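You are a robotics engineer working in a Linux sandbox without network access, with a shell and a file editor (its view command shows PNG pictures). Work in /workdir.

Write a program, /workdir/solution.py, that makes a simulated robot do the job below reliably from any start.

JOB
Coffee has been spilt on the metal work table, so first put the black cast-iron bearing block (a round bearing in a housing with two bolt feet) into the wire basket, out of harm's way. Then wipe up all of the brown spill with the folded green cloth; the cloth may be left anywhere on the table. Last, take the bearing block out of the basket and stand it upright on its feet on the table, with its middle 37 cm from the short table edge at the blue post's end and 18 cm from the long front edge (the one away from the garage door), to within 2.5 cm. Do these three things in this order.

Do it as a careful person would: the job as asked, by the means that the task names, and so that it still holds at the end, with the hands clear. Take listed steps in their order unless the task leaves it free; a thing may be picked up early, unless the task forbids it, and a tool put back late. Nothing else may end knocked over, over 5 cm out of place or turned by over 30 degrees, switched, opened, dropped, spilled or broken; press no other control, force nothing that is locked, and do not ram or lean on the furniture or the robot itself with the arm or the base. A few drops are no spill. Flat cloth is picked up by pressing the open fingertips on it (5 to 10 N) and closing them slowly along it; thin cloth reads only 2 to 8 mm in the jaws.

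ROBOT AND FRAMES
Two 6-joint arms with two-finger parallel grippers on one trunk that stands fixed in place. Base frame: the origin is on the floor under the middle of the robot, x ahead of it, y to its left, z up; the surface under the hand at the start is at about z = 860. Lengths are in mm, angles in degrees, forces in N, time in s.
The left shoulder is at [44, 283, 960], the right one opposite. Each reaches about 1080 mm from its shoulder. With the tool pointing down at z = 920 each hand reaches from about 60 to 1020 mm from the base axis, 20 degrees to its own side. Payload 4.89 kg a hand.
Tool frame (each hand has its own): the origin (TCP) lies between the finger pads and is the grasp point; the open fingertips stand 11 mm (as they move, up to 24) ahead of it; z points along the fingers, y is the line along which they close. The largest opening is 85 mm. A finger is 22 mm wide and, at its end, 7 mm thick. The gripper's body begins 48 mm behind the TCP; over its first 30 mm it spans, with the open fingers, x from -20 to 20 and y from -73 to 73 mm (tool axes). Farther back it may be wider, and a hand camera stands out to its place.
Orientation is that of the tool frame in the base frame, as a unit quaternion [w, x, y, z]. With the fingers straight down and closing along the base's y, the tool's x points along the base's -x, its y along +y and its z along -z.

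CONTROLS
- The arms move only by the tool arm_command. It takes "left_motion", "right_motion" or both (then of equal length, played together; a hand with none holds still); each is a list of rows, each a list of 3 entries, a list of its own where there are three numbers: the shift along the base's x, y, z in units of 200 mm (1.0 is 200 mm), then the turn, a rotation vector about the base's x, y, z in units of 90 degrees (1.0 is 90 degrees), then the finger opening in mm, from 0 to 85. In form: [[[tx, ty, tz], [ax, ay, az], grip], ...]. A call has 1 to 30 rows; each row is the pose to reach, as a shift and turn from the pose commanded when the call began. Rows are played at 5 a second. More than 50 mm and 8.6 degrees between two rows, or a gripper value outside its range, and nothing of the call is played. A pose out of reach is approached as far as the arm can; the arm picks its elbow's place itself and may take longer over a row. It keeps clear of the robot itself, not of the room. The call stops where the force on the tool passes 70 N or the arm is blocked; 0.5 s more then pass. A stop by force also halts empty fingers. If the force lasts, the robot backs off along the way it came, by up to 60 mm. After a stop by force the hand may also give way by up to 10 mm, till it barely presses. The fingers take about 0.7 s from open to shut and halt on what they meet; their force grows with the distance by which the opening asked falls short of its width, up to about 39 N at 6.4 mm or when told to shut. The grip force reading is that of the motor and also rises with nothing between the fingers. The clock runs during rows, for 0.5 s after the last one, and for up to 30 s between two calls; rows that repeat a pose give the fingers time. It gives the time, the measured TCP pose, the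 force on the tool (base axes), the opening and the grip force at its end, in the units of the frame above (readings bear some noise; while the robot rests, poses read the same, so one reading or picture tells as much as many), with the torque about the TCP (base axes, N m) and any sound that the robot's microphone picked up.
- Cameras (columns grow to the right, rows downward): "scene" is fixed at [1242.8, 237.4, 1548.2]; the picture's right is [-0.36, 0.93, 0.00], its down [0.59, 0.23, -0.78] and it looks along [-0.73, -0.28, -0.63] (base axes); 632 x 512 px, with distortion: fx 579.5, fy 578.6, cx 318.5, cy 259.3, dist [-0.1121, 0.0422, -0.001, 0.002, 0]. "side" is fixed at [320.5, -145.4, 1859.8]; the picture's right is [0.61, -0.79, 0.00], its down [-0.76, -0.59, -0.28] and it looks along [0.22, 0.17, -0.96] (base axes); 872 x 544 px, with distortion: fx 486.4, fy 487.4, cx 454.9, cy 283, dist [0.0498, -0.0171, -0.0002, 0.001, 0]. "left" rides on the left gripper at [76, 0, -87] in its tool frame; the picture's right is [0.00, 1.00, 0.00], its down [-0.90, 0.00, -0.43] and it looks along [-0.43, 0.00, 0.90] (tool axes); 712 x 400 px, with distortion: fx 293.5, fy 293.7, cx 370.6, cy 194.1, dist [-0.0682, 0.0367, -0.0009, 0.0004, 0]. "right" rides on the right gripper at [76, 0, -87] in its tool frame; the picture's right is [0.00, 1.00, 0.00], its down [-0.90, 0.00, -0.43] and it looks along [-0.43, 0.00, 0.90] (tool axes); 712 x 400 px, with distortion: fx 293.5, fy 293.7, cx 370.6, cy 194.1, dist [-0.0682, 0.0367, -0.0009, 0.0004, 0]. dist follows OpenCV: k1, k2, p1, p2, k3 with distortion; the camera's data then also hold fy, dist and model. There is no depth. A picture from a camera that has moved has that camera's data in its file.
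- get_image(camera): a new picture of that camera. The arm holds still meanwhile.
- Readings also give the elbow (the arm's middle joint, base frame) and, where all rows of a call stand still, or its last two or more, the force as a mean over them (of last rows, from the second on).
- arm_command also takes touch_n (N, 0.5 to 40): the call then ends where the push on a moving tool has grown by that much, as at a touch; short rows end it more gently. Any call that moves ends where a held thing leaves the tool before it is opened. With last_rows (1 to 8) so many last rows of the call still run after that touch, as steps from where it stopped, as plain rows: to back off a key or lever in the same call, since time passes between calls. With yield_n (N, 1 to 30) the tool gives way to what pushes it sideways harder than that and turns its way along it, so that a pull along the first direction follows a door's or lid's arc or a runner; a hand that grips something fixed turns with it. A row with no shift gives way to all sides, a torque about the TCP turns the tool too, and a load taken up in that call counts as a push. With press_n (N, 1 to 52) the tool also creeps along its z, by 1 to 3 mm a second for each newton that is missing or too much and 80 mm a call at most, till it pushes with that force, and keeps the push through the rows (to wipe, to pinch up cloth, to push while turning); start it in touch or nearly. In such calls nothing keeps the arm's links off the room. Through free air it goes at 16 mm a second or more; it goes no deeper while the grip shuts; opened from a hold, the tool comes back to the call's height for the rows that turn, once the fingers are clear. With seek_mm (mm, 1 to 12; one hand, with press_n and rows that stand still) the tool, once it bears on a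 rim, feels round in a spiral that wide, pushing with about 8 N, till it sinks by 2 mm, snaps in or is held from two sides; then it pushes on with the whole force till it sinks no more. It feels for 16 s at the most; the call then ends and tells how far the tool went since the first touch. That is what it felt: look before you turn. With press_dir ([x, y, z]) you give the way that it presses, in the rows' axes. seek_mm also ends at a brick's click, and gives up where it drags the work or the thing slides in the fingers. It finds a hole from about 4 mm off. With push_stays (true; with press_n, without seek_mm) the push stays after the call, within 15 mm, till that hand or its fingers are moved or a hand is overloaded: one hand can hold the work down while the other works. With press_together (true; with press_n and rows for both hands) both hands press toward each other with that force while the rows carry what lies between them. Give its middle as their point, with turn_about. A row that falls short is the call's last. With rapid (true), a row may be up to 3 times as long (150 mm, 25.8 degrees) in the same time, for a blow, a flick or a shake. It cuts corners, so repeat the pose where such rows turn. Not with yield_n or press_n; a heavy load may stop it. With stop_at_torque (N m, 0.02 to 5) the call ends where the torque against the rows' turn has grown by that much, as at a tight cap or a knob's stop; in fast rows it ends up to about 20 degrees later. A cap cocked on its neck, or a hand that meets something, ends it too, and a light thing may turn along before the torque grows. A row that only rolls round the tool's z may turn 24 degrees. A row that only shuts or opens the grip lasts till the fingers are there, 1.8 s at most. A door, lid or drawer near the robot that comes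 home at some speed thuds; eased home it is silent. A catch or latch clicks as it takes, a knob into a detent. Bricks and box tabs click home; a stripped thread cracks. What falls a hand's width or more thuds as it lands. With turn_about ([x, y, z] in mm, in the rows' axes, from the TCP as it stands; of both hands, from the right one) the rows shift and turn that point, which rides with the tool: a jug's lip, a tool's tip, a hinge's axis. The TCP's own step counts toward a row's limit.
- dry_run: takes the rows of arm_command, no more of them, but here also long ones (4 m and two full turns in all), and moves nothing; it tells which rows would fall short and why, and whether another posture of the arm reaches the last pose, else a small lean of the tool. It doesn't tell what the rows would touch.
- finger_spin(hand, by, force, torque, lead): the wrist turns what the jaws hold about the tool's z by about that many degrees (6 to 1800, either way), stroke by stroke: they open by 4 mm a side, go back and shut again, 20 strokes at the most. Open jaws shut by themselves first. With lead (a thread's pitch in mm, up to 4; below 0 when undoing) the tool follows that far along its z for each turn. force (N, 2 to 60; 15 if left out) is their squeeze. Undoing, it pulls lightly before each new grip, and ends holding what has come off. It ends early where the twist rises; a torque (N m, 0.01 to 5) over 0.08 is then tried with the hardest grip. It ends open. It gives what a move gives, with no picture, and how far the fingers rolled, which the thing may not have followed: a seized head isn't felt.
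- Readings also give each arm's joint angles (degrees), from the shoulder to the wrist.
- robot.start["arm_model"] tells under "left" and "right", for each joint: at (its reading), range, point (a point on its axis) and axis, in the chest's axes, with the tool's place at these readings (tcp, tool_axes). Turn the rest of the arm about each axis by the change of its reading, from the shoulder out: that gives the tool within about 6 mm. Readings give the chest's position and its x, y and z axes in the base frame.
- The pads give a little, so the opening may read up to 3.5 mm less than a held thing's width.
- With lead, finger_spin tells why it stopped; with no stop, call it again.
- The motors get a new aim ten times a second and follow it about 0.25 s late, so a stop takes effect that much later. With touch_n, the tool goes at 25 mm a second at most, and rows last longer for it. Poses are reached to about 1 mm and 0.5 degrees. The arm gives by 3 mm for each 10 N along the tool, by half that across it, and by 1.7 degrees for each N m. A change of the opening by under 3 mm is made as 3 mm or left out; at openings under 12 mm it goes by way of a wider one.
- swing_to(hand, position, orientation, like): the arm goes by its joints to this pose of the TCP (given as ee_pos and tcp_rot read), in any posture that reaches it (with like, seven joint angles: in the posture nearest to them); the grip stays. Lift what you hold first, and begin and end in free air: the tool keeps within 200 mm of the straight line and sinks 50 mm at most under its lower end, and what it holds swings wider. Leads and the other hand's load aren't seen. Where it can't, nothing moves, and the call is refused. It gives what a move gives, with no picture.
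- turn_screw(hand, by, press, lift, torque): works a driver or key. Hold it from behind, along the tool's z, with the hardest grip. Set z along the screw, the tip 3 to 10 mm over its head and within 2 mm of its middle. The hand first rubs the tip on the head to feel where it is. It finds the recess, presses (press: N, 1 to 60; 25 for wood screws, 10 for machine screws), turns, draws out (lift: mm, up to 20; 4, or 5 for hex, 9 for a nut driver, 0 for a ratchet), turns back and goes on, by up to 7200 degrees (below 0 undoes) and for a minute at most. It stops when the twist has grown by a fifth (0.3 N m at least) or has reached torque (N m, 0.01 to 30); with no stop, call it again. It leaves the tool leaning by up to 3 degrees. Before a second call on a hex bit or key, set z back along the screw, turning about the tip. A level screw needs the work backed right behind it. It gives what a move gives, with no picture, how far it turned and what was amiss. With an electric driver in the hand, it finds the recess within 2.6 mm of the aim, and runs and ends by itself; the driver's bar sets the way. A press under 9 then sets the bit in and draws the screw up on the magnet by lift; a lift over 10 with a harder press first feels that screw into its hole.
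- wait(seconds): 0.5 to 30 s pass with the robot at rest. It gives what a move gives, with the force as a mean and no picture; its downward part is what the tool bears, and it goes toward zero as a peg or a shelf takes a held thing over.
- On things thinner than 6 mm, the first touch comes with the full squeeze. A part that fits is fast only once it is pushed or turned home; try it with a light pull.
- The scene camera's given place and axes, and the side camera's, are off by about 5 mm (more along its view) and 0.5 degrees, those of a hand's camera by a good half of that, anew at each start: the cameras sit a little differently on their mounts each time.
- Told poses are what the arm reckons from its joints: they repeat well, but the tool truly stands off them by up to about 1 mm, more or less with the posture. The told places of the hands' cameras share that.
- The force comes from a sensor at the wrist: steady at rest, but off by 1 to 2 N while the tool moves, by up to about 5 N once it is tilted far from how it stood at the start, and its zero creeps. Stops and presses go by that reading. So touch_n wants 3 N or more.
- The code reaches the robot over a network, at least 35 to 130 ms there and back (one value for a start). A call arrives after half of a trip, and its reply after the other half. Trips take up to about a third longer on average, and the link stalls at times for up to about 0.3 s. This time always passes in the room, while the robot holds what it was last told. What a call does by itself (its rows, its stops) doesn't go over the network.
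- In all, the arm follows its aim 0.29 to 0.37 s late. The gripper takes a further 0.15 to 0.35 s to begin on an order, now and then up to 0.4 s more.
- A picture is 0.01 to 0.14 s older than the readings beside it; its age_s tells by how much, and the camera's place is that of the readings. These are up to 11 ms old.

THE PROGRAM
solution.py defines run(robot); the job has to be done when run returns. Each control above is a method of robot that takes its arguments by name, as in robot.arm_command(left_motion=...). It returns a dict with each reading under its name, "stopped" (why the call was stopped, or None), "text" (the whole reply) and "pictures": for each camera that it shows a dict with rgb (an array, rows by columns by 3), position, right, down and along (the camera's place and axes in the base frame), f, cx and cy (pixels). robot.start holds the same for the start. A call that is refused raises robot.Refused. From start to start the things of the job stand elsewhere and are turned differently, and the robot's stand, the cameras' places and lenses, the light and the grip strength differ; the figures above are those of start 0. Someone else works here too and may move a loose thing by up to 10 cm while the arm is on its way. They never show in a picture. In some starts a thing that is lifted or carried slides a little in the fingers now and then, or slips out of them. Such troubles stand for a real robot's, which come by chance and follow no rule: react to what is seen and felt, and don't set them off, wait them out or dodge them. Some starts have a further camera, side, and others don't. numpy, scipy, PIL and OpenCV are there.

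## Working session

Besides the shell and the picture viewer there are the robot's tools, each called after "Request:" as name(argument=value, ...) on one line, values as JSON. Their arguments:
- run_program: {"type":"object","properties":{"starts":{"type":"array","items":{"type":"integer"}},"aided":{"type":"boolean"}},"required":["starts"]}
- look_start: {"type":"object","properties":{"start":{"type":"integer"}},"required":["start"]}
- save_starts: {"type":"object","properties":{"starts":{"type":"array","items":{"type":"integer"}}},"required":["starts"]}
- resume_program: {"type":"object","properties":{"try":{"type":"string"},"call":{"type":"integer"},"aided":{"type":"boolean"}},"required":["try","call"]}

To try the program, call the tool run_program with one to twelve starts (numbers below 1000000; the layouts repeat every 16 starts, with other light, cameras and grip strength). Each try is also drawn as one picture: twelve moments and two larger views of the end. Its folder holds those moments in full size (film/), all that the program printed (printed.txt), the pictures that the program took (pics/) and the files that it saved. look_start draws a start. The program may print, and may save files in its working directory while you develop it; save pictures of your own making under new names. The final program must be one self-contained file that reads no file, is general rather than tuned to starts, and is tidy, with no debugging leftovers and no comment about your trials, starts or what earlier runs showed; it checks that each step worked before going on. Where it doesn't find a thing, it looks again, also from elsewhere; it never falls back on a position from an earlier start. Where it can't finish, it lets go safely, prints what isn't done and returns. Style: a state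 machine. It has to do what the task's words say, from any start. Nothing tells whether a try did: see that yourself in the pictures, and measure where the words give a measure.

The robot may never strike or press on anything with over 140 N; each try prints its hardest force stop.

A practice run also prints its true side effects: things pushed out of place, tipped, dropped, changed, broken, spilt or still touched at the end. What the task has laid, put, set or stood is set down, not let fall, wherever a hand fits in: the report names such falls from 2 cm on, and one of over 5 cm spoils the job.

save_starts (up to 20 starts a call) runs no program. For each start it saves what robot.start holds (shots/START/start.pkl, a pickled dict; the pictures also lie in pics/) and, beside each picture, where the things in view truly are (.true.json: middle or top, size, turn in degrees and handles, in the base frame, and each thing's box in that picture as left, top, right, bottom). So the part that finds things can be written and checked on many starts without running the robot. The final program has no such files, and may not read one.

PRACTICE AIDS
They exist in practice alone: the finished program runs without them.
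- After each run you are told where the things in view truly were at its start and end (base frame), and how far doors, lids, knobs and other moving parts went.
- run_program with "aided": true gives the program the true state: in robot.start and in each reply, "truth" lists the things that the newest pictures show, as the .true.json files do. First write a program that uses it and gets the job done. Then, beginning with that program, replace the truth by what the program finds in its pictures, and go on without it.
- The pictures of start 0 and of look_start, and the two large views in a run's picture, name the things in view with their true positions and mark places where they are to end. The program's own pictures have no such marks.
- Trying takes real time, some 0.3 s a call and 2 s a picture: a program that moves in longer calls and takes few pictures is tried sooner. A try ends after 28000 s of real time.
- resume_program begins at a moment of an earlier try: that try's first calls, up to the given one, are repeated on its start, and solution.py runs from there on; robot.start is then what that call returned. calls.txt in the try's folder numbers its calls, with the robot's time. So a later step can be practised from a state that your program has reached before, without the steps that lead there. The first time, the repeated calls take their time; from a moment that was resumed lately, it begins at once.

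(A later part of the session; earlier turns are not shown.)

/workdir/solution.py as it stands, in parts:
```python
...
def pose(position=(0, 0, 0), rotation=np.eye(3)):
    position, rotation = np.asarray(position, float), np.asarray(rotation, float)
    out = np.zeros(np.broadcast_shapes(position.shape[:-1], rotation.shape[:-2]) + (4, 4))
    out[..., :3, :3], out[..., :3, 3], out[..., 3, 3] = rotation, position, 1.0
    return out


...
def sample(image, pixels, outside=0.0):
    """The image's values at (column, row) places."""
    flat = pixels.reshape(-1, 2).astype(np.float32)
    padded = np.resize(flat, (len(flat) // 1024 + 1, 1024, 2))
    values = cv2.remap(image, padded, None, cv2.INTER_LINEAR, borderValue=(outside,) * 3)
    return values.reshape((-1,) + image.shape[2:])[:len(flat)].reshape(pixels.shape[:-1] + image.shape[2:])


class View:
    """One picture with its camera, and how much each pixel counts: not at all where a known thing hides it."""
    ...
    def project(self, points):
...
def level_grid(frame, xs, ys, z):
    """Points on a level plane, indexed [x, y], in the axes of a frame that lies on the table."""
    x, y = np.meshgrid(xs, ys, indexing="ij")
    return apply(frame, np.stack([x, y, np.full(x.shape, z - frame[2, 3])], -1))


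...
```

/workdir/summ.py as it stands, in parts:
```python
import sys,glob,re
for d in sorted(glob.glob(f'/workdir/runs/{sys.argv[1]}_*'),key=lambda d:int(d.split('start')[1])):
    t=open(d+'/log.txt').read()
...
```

```bash
cd /workdir && sed -n 1300,1610p solution.py
```

```text
        basket, score = find_basket(views, table)
        cloths = [cloth for cloth in (find_cloth(view, table) for view in views[::-1]) if cloth is not None]
        if score < SURE_BASKET or not cloths:
            return self.survey
        room = Room(table, basket, cloths[0], np.zeros((0, 3)) if self.room is None else self.room.spill)
        room.note_spill(find_spill(views[2], table))
        if self.room is None and len(room.spill) == 0:
            return self.survey
        self.room, self.surveyed = room, True
        views = [room.without_black_parts(view) for view in views]
        grid = level_grid(table, np.arange(0, 560, 4.0), np.arange(-1000, 0, 4.0), TABLE_Z + 25)
        fits = [search_block([view for view in views if view.sees(dark)] or views, dark, self.ground(dark))
                for dark in dark_spots(views, grid, 8)]
        self.hints = self.hints[:1] + [fit[0][:3, 3] for fit in sorted(fits, key=lambda fit: -fit[1])[:3]]
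        return self.wipe if self.task == WIPE or (self.task == STAND and room.cloth_in_way()) else self.locate

    def locate(self):
        """Looks closely, from two sides, where the block is thought to be."""
        if not self.hints:
            return self.survey
        spot = self.hints.pop(0)
        first = self.look_at(spot, lambda yaw, pitch: 2 * abs(pitch - 25))
        if first is None:
            return self.locate
        steps = np.arange(-160, 161, 4.0)
        darks = dark_spots([first], level_grid(pose(spot), steps, steps, TABLE_Z + 25), 4)
        block, score = max((search_block([first], dark, self.ground(dark)) for dark in [spot, *darks]),
                           key=lambda fit: fit[1])
        if score < LIKELY_BLOCK:
            return self.locate
        axis, former = heading(block[:3, 0]), heading(first.axes[2])
        second = self.look_at(block[:3, 3], lambda yaw, pitch: 4 * (40 - pitch) + 150 * abs(
            np.sin(np.radians(yaw - axis))) + 200 * max(0, np.cos(np.radians(yaw - former)) - 0.4))
        if second is None:
            return self.locate
        block, score = search_block([first, second], block[:3, 3], self.ground(block[:3, 3]))
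        if score < SURE_BLOCK:
            return self.locate
        self.block = block
        return self.choose

    # ------------------------------------------------------------ moving the block

    def choose(self):
        """Judges where the block is, and plans its next move."""
        room, block, arms = self.room, self.block, self.body.arms
        self.hints = [block[:3, 3]]
        if self.task == STOW:
            arrived = room.in_basket(block)
        else:
            arrived = stands(block, 8) and np.linalg.norm((block[:3, 3] - room.spot)[:2]) < 9
        if not (arrived and self.set_down):
            plan = plan_righting(room, arms, block)
            for leans in ((40,), (25, 10), (52, -15)):
                plan = plan or self.plan_carry(grasps_of(block, leans), self.goal_cost)
            plan = plan or plan_drag(room, arms, block)
            if plan:
                self.grasp, self.way = plan
                return self.pick
        if not arrived:
            raise Setback("found no way to move the block")
        self.task += 1
        return self.wipe if self.task == WIPE else self.finish

    def goal_cost(self, rests):
        """How good resting poses are for the present task; a lying block first goes where it can be stood up."""
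        room, centres = self.room, rests[:, :3, 3]
        if self.task == STOW and (not lies(self.block) or room.in_basket(self.block)):
            off_middle = np.linalg.norm((centres - room.basket[:3, 3])[:, :2], axis=1)
            return np.where(room.in_basket(rests), 3 * off_middle, np.inf)
        if not lies(self.block):
            miss = np.linalg.norm((centres - room.spot)[:, :2], axis=1)
            return np.where(miss < 0.75 * STEP, miss, np.inf)
        free, places = np.zeros(len(rests)), room.harbours(rests)
        for grasp in righting_grasps(self.block):
            free[places] = np.maximum(free[places], in_chunks(
                lambda part: righting_room(room, self.body.arms, grasp, part), rests[places]))
        return 300 * tightness(free, 8, 16)

    def plan_carry(self, grasps, goal_cost):
        """One of the grasps and the corners of the block's way with it, or None."""
        held = self.hold is not None
        if not held and max(access(self.room, self.body.arms, grasp, self.block[None])[0] for grasp in grasps) < 2:
            return None
        planner = CarryPlanner(self.room, self.body.arms, self.block, grasps, held)
        plan = planner.plan(goal_cost)
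        if plan is None:
            return None
        grasp, way = plan
        if self.task == STAND and np.linalg.norm((way[-1, :3, 3] - self.room.spot)[:2]) < STEP:
            way[-1, :2, 3] = self.room.spot[:2]
        way = planner.straightened(grasp, way)
        if not held and angle(self.block, settled(self.room, self.block)) > 15:
            way.insert(0, shifted(self.block, (way[0][2, 3] + 10 - self.block[2, 3]) * UP))
        return grasp, way

    def pick(self):
        """Comes up to the block, looking on the way whether it is still there, and grips it."""
        body, grasp, hand, planned = self.body, self.grasp, self.grasp.hand, self.block
        standoff = backed(planned @ grasp.tool, STANDOFF)
        self.travel(hand, standoff)
        body.grip(hand, grasp.opening)
        self.load = body.lift_force(hand) - BLOCK_WEIGHT
        if self.room.wall_gap(planned[:3, 3]) < 120 and self.basket_moved(other(hand)):
            return self.survey
        for back, speed, guard in ((55, 80, {}), (0, 25, {"touch_n": 6})):
            block, score = settle_block([self.look(hand)], self.block, self.ground(self.block[:3, 3]))
            if score < LIKELY_BLOCK:
                body.go(hand, standoff, 100)
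                return self.locate
            self.block, aim = block, backed(block @ grasp.tool, back)
            if distance(block, planned) > 12 or angle(block, planned) > 14:
                body.go(hand, standoff, 100)
                return self.choose if score > 0.7 or distance(block, planned) < 12 else self.locate
            body.move(hand, aim, speed, **guard)
            if distance(body.tool(hand), aim) > 6:
                body.go(hand, standoff, 100)
                return self.locate
        body.grip(hand, 0)
        self.hold, self.set_down = np.linalg.inv(self.block) @ body.tool(hand), False
        if abs(body.width(hand) - grasp.width) > 5:
            return self.let_go
        return self.nudge if grasp.light else self.carry

    def see_hold(self):
        """Looks how the block sits in the fingers, and tells whether it was seen there."""
        tool = self.body.tool(self.grasp.hand)
        block, score = held_block(self.look(self.grasp.hand), tool, tool @ np.linalg.inv(self.hold))
        if score > LIKELY_BLOCK:
            self.hold = np.linalg.inv(block) @ tool
        self.block = tool @ np.linalg.inv(self.hold)
        return score > LIKELY_BLOCK

    def slid(self):
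        return distance(self.hold, self.grasp.tool) > 8 or angle(self.hold, self.grasp.tool) > 9

    def carry(self):
        """Takes the block along its way leg by leg, watching the basket and how the block sits in the fingers."""
        body, hand = self.body, self.grasp.hand
        while self.way:
            before, start = self.block, body.tool(hand)
            stopped = body.move(hand, self.way.pop(0) @ self.grasp.tool, CARRY_SPEED)
            self.block = body.tool(hand) @ np.linalg.inv(self.hold)
            self.hints = [(before[:3, 3] + 2 * self.block[:3, 3]) / 3]
            loose = abs(body.width(hand) - self.grasp.width) > 5
            propped = body.lift_force(hand) - self.load > 0.6 * BLOCK_WEIGHT
            if body.width(hand) < 15 or (propped and loose):
                return self.let_go
            if propped and self.room.height(self.block) < 22 and (not self.see_hold() or self.slid()):
                return self.let_go
            if stopped or propped:
                body.move(hand, start, CARRY_SPEED)
                self.surveyed = False
            self.load = body.lift_force(hand)
            self.see_hold()
            passing = self.way and min(self.room.wall_gap(step[:3, 3]) for step in [self.block] + self.way) < 100
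            if passing and self.surveyed and self.basket_moved(other(hand)):
                return self.replan
            if stopped or propped or ((self.slid() or loose) and (self.way or not self.can_put_down())):
                return self.replan
        return self.put_down

    def touchdown(self):
        """The tool's pose when the block, held as it is now, rests level on what is under it."""
        return settled(self.room, self.block) @ self.hold

    def can_put_down(self):
        return self.room.hand_room(self.body.arms[self.grasp.hand], self.touchdown()[None], self.grasp.opening)[0] > 0

    def replan(self):
        """Plans anew with the hold as it is now: to the goal if that is near, else to a place to grip again."""
        room = self.room

        def cost(rests):
            pause = np.where(room.harbours(rests) | (room.in_basket(rests) & room.in_basket(self.block)), 400, np.inf)
            return np.minimum(pause, self.goal_cost(rests)) if self.surveyed else pause

        self.grasp = Grasp(self.grasp.hand, self.hold, self.body.width(self.grasp.hand), self.grasp.opening)
        self.grasp, self.way = self.plan_carry([self.grasp], cost) or (self.grasp, self.way)
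        return self.carry

    def put_down(self):
        """Lowers the block till the table or the basket's floor takes its weight."""
        body, hand = self.body, self.grasp.hand
        rest = self.touchdown()
        body.move(hand, shifted(rest, 7 * UP), 25, touch_n=10)
        self.set_down = bool(body.move(hand, shifted(rest, -22 * UP), 10, touch_n=4))
        self.set_down = self.set_down and body.width(hand) > 15
        self.block = body.tool(hand) @ np.linalg.inv(self.hold)
        self.hints = [self.block[:3, 3]]
        return self.let_go

    def nudge(self):
        """With a light hold, rolls a lying block onto its feet or drags a hemmed-in one free."""
        body, hand = self.body, self.grasp.hand
        tools = [body.tool(hand)] + [shifted(step @ self.hold, 2 * UP) for step in self.way[1:]]
        body.play(hand, along_way(tools, 5.0, 4.0)[1:], touch_n=25)
        self.block = body.tool(hand) @ np.linalg.inv(self.hold)
        self.hints = [self.block[:3, 3]]
        return self.put_down if self.room.height(self.block) > 10 else self.let_go

    def let_go(self):
        """Opens the fingers, draws back along them and sees how the block was left."""
        body, hand = self.body, self.grasp.hand
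        self.hold = None
        body.grip(hand, self.grasp.opening)
        backs = np.array([backed(body.tool(hand), back) for back in np.linspace(10, STANDOFF, 13)])
        rooms = self.room.hand_room(body.arms[hand], backs, self.grasp.opening)
        free = np.cumprod(rooms > min(2, rooms[0] - 2)).sum()
        body.go(hand, backs[free - 1], 100)
        block, score = settle_block([self.look(hand)], self.block, self.ground(self.block[:3, 3]))
        self.set_down = self.set_down and distance(block, self.block) < 20
        self.block = block if self.set_down and score > SURE_BLOCK else None
        if not self.surveyed or (not self.set_down and self.room.wall_gap(block[:3, 3]) < 100):
            return self.survey
        return self.locate if self.block is None else self.choose

    # ------------------------------------------------------------ wiping

    def cloth_place(self, wish):
        """The place nearest to a wished one where the cloth lies on the table and touches nothing."""
        room = self.room
        places = wish + lattice(120, 6)
        pad = box(np.linspace(-1, 1, 7), np.linspace(-1, 1, 7), [0]) * [*CLOTH_HALF, 0] @ room.cloth[:3, :3].T
        points = places[:, None] + pad
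        free = np.minimum.reduce([room.wall_gap(points) - 20, room.crowd_gap(points) - 15, room.edge_gap(points)])
        return places[np.argmax(np.minimum(free.min(1), 0))]

    def slide_cloth(self, hand, corners):
        """Runs slowly through poses with the fingertips pressed down, for as long as they stay on the cloth."""
        body = self.body
        strokes = along_way([body.tool(hand)] + corners, 5.0)
        for _ in range(len(strokes) // 4):
            rows = np.concatenate([[body.tool(hand)], strokes[1:26]])
            rows[:, 2, 3] = rows[0, 2, 3]
            stopped = body.play(hand, rows, press_n=9, touch_n=20)
            strokes = strokes[np.argmin([distance(row, body.tool(hand)) for row in rows]) if stopped else 25:]
            slid_off = body.tool(hand)[2, 3] < corners[0][2, 3] - 0.7 * CLOTH_HEIGHT
            if len(strokes) < 2 or slid_off or bumped(stopped):
                return

    def wipe(self):
        """Presses the fingertips on the cloth and slides it to the spill, round over it and out of the way."""
        body, room = self.body, self.room
        places = [apply(room.table, [CLOTH_REST])[0]]
        if len(room.spill):
            middle = (room.spill.max(0) + room.spill.min(0)) / 2
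            places = [middle] + [middle + 32 * turn(yaw * UP)[0] for yaw in range(-90, 631, 30)] + [middle] + places
        over = pose(UP * (CLOTH_HEIGHT + tip_reach(85)), tool_turn(0, 0))
        spare, _ = body.arms["left"].solve(shifted(over, np.array(places + [room.cloth[:3, 3]])))
        hand = "left" if spare.min() > 20 else "right"
        self.travel(hand, shifted(over, room.cloth[:3, 3] + 150 * UP))
        body.grip(hand, 85)
        for height in (60, 12):
            cloth = find_cloth(body.look(hand), room.table)
            if cloth is None:
                return self.survey
            room.cloth = cloth
            body.go(hand, shifted(over, cloth[:3, 3] + height * UP), 120)
        if body.move(hand, shifted(over, room.cloth[:3, 3] - 10 * UP), 15, touch_n=5):
            self.slide_cloth(hand, [shifted(over, self.cloth_place(place)) for place in places])
        body.go(hand, shifted(body.tool(hand), 150 * UP))
        return self.inspect

    def inspect(self):
        """Looks for what is left of the spill, and at the cloth and the basket."""
        room = self.room
        middle = room.spill.mean(0) if len(room.spill) else room.spot
        self.travel("left", camera_pose([middle[0] - 60, middle[1] + 30, 1260], 0, 8))
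        view = self.body.look("left")
        cloth = find_cloth(view, room.table)
        if cloth is None:
            return self.survey
        room.cloth = cloth
        room.note_spill(find_spill(view, room.table))
        if len(room.spill) or room.cloth_in_way():
            return self.wipe
        self.task = STAND
        return self.survey if self.basket_moved("right") else self.locate

    # ------------------------------------------------------------ ending

    def recover(self):
        """After a setback: puts down what is held, or else takes the hands away and looks at everything anew."""
        if self.hold is not None:
            return self.put_down
        self.withdraw()
        return self.survey

    def finish(self):
        self.withdraw()
        print("Done.")

    def give_up(self):
        print("Not done: " + "; ".join(TASKS[self.task:]))
        if self.hold is not None:
            self.put_down()
            self.let_go()
        self.withdraw()


def run(robot):
    Job(robot).run()
```

```bash
cd /workdir && ls runs/033_start203/pics | grep png | tr '\n' ' '; cat runs/033_start203/pics/$(ls runs/033_start203/pics | grep scene.json | tail -1)
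```

```text
000_left.png 000_right.png 000_scene.png 000_side.png 006_right.png 008_right.png 012_left.png 015_left.png 018_left.png 021_left.png 025_left.png 027_left.png 033_left.png 037_left.png 040_left.png 043_left.png 046_left.png 048_left.png 053_left.png 057_left.png 059_left.png 062_left.png 064_left.png 067_left.png 072_left.png 073_right.png 075_left.png 076_right.png 078_left.png 079_right.png 080_scene.png 082_left.png 083_right.png 084_scene.png 086_left.png 087_right.png 088_scene.png 090_left.png 091_right.png 093_left.png 094_right.png 095_scene.png 097_left.png 103_left.png 107_left.png 109_left.png 126_left.png 127_right.png 131_left.png 136_left.png 139_right.png 140_left.png 142_left.png 147_left.png 148_right.png 149_scene.png 151_left.png 152_right.png 153_scene.png 155_left.png 156_right.png 157_scene.png 159_left.png 160_right.png 162_left.png 163_right.png 165_left.png 171_left.png {"position": [981.5, -310.8, 1746.2], "right": [0.606, 0.7955, 0.0], "down": [0.6631, -0.5051, -0.5525], "along": [-0.4395, 0.3348, -0.8335], "f": 531.7, "cx": 318.5, "cy": 259.3, "fy": 530.9, "dist": [-0.1121, 0.0422, -0.001, 0.002, 0], "model": "radial", "age_s": 0.014}
```

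```bash
cd /workdir && cat > verify.py <<'E'
import sys,glob,json,os,numpy as np,cv2
from PIL import Image
import importlib.util
sp=importlib.util.spec_from_file_location('s','solution.py'); S=importlib.util.module_from_spec(sp); sp.loader.exec_module(S)
tiles=[];ends=[]
for d in sorted(glob.glob(f'runs/{sys.argv[1]}_*')):
    pics=[]
    for f in sorted(glob.glob(d+'/pics/*_left.json')):
        j=json.load(open(f)); pics.append((f,j))
    def load(f,j):
        j=dict(j); j['rgb']=np.array(Image.open(f[:-5]+'.png').convert('RGB')); return j
    before=[p for p in pics if abs(p[1]['position'][2]-1280)<6 and abs(p[1]['position'][0]-600)<8][0]
    insp=[p for p in pics if abs(p[1]['position'][2]-1260)<6 and abs(p[1]['along'][0]-0.139)<0.03 and abs(p[1]['along'][1])<0.03]
    c=np.array(insp[0][1]['position'])+[60,-30,0]
    row=[]
    for p in (before,insp[-1]):
        pic=load(*p); v=S.View(pic)
        g=S.level_grid(S.pose([c[0],c[1],860]),np.arange(150,-150,-1.5),np.arange(150,-150,-1.5),860)
        im=S.sample(pic['rgb'].astype(np.float32),v.project(g))
        row.append(im)
    m=np.median(row[1].reshape(-1,3),0); row[1]=(row[1]-m)*1.8+150
    t=np.clip(np.hstack(row),0,255).astype(np.uint8).copy()
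    cv2.putText(t,d.split('start')[1]+f' wipes:{len(insp)}',(3,14),0,0.5,(255,0,0),1); tiles.append(t)
    e=np.array(Image.open(sorted(glob.glob(d+'/film/*'))[-1]).convert('RGB').resize((395,320))).copy()
    cv2.putText(e,d.split('start')[1],(3,14),0,0.5,(255,255,0),1); ends.append(e)
def grid(ts,n):
    while len(ts)%n: ts.append(np.zeros_like(ts[0]))
    return np.vstack([np.hstack(ts[k:k+n]) for k in range(0,len(ts),n)])
Image.fromarray(grid(tiles,3)).save(f'v_wipe_{sys.argv[1]}.png'); Image.fromarray(grid(ends,4)).save(f'v_end_{sys.argv[1]}.png')
E
python verify.py 033
```

```text
(no output)
```

View /workdir/v_wipe_033.png

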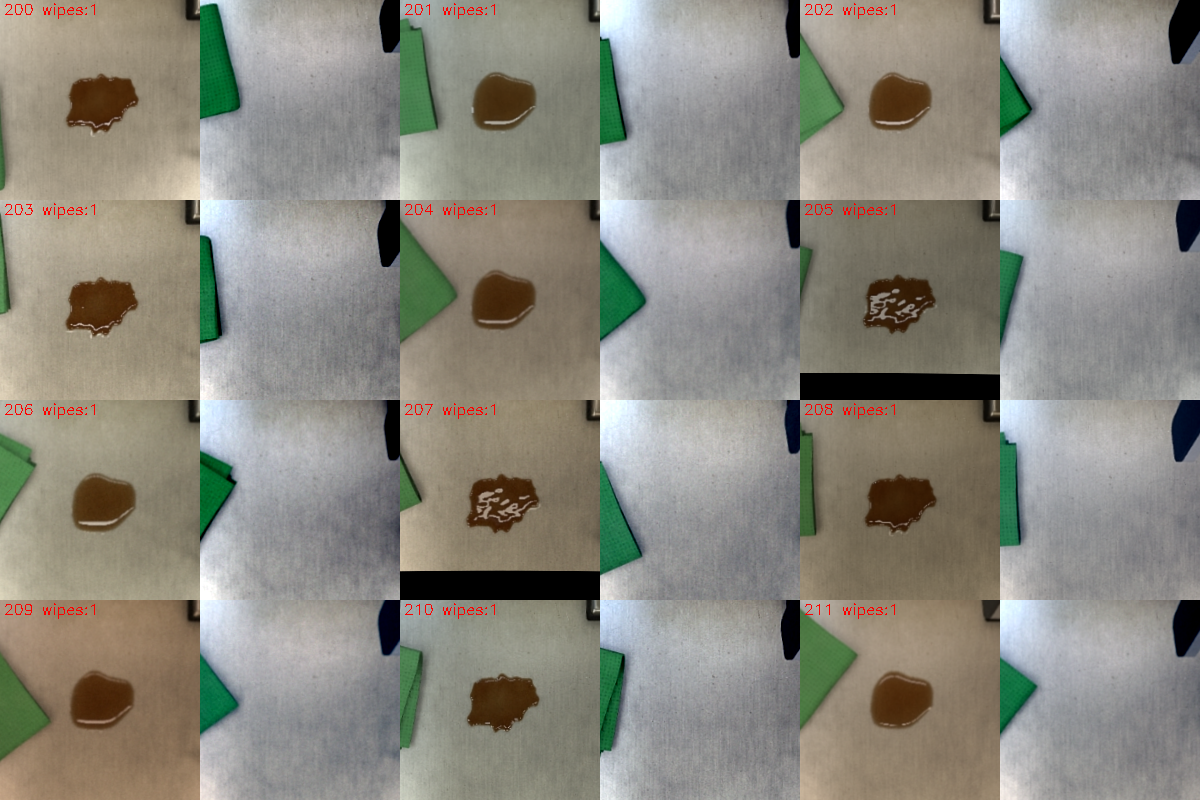

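View /workdir/v_end_033.png

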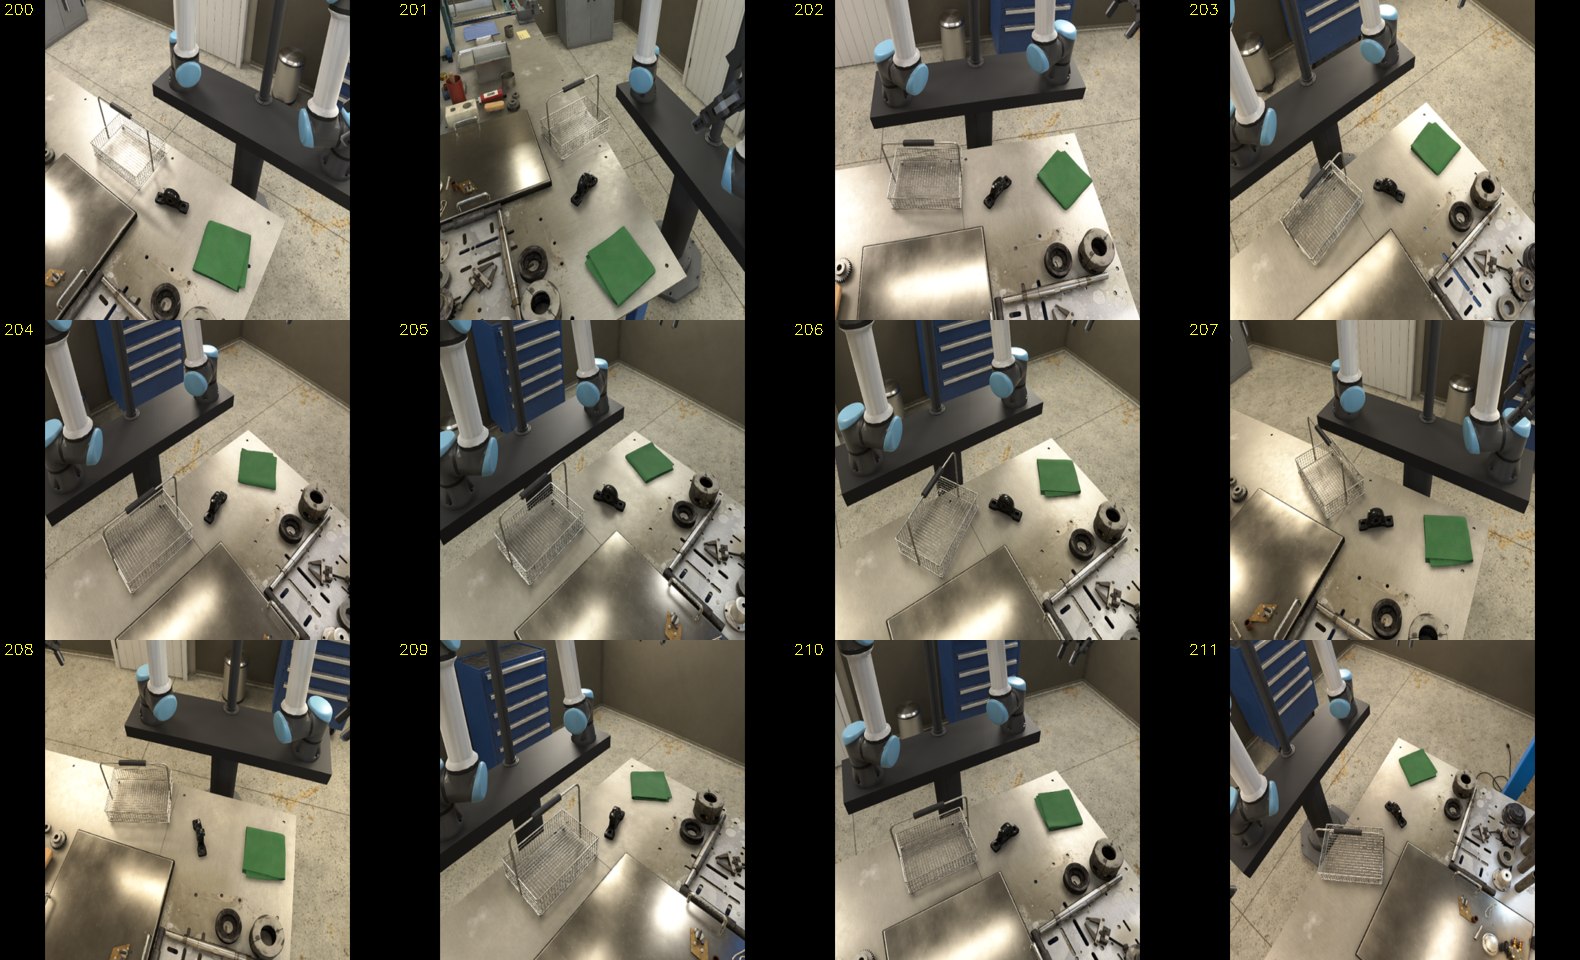

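```bash
cd /workdir && cat > strip.py <<'E'
import sys,glob,json,numpy as np,cv2
from PIL import Image
d=glob.glob(f'runs/*_start{sys.argv[1]}')[-1]; ts=[]
lo,hi=(int(sys.argv[2]),int(sys.argv[3])) if len(sys.argv)>2 else (1,9999)
for f in sorted(glob.glob(d+'/pics/*t.json')):
    j=json.load(open(f)); n=int(f.split('/')[-1].split('_')[0])
    if j['position'][2]<1170 and lo<=n<=hi:
        t=np.array(Image.open(f[:-5]+'.png').convert('RGB').crop((170,60,570,360)).resize((200,150))).copy()
        cv2.putText(t,f.split('/')[-1][:5],(3,14),0,0.5,(255,255,0),1); ts.append(t)
n=7
while len(ts)%n: ts.append(np.zeros_like(ts[0]))
Image.fromarray(np.vstack([np.hstack(ts[k:k+n]) for k in range(0,len(ts),n)])).save(f'v_strip_{sys.argv[1]}.png')
E
python strip.py 203; python strip.py 207; cp solution.py final_033.py
```

```text
(no output)
```

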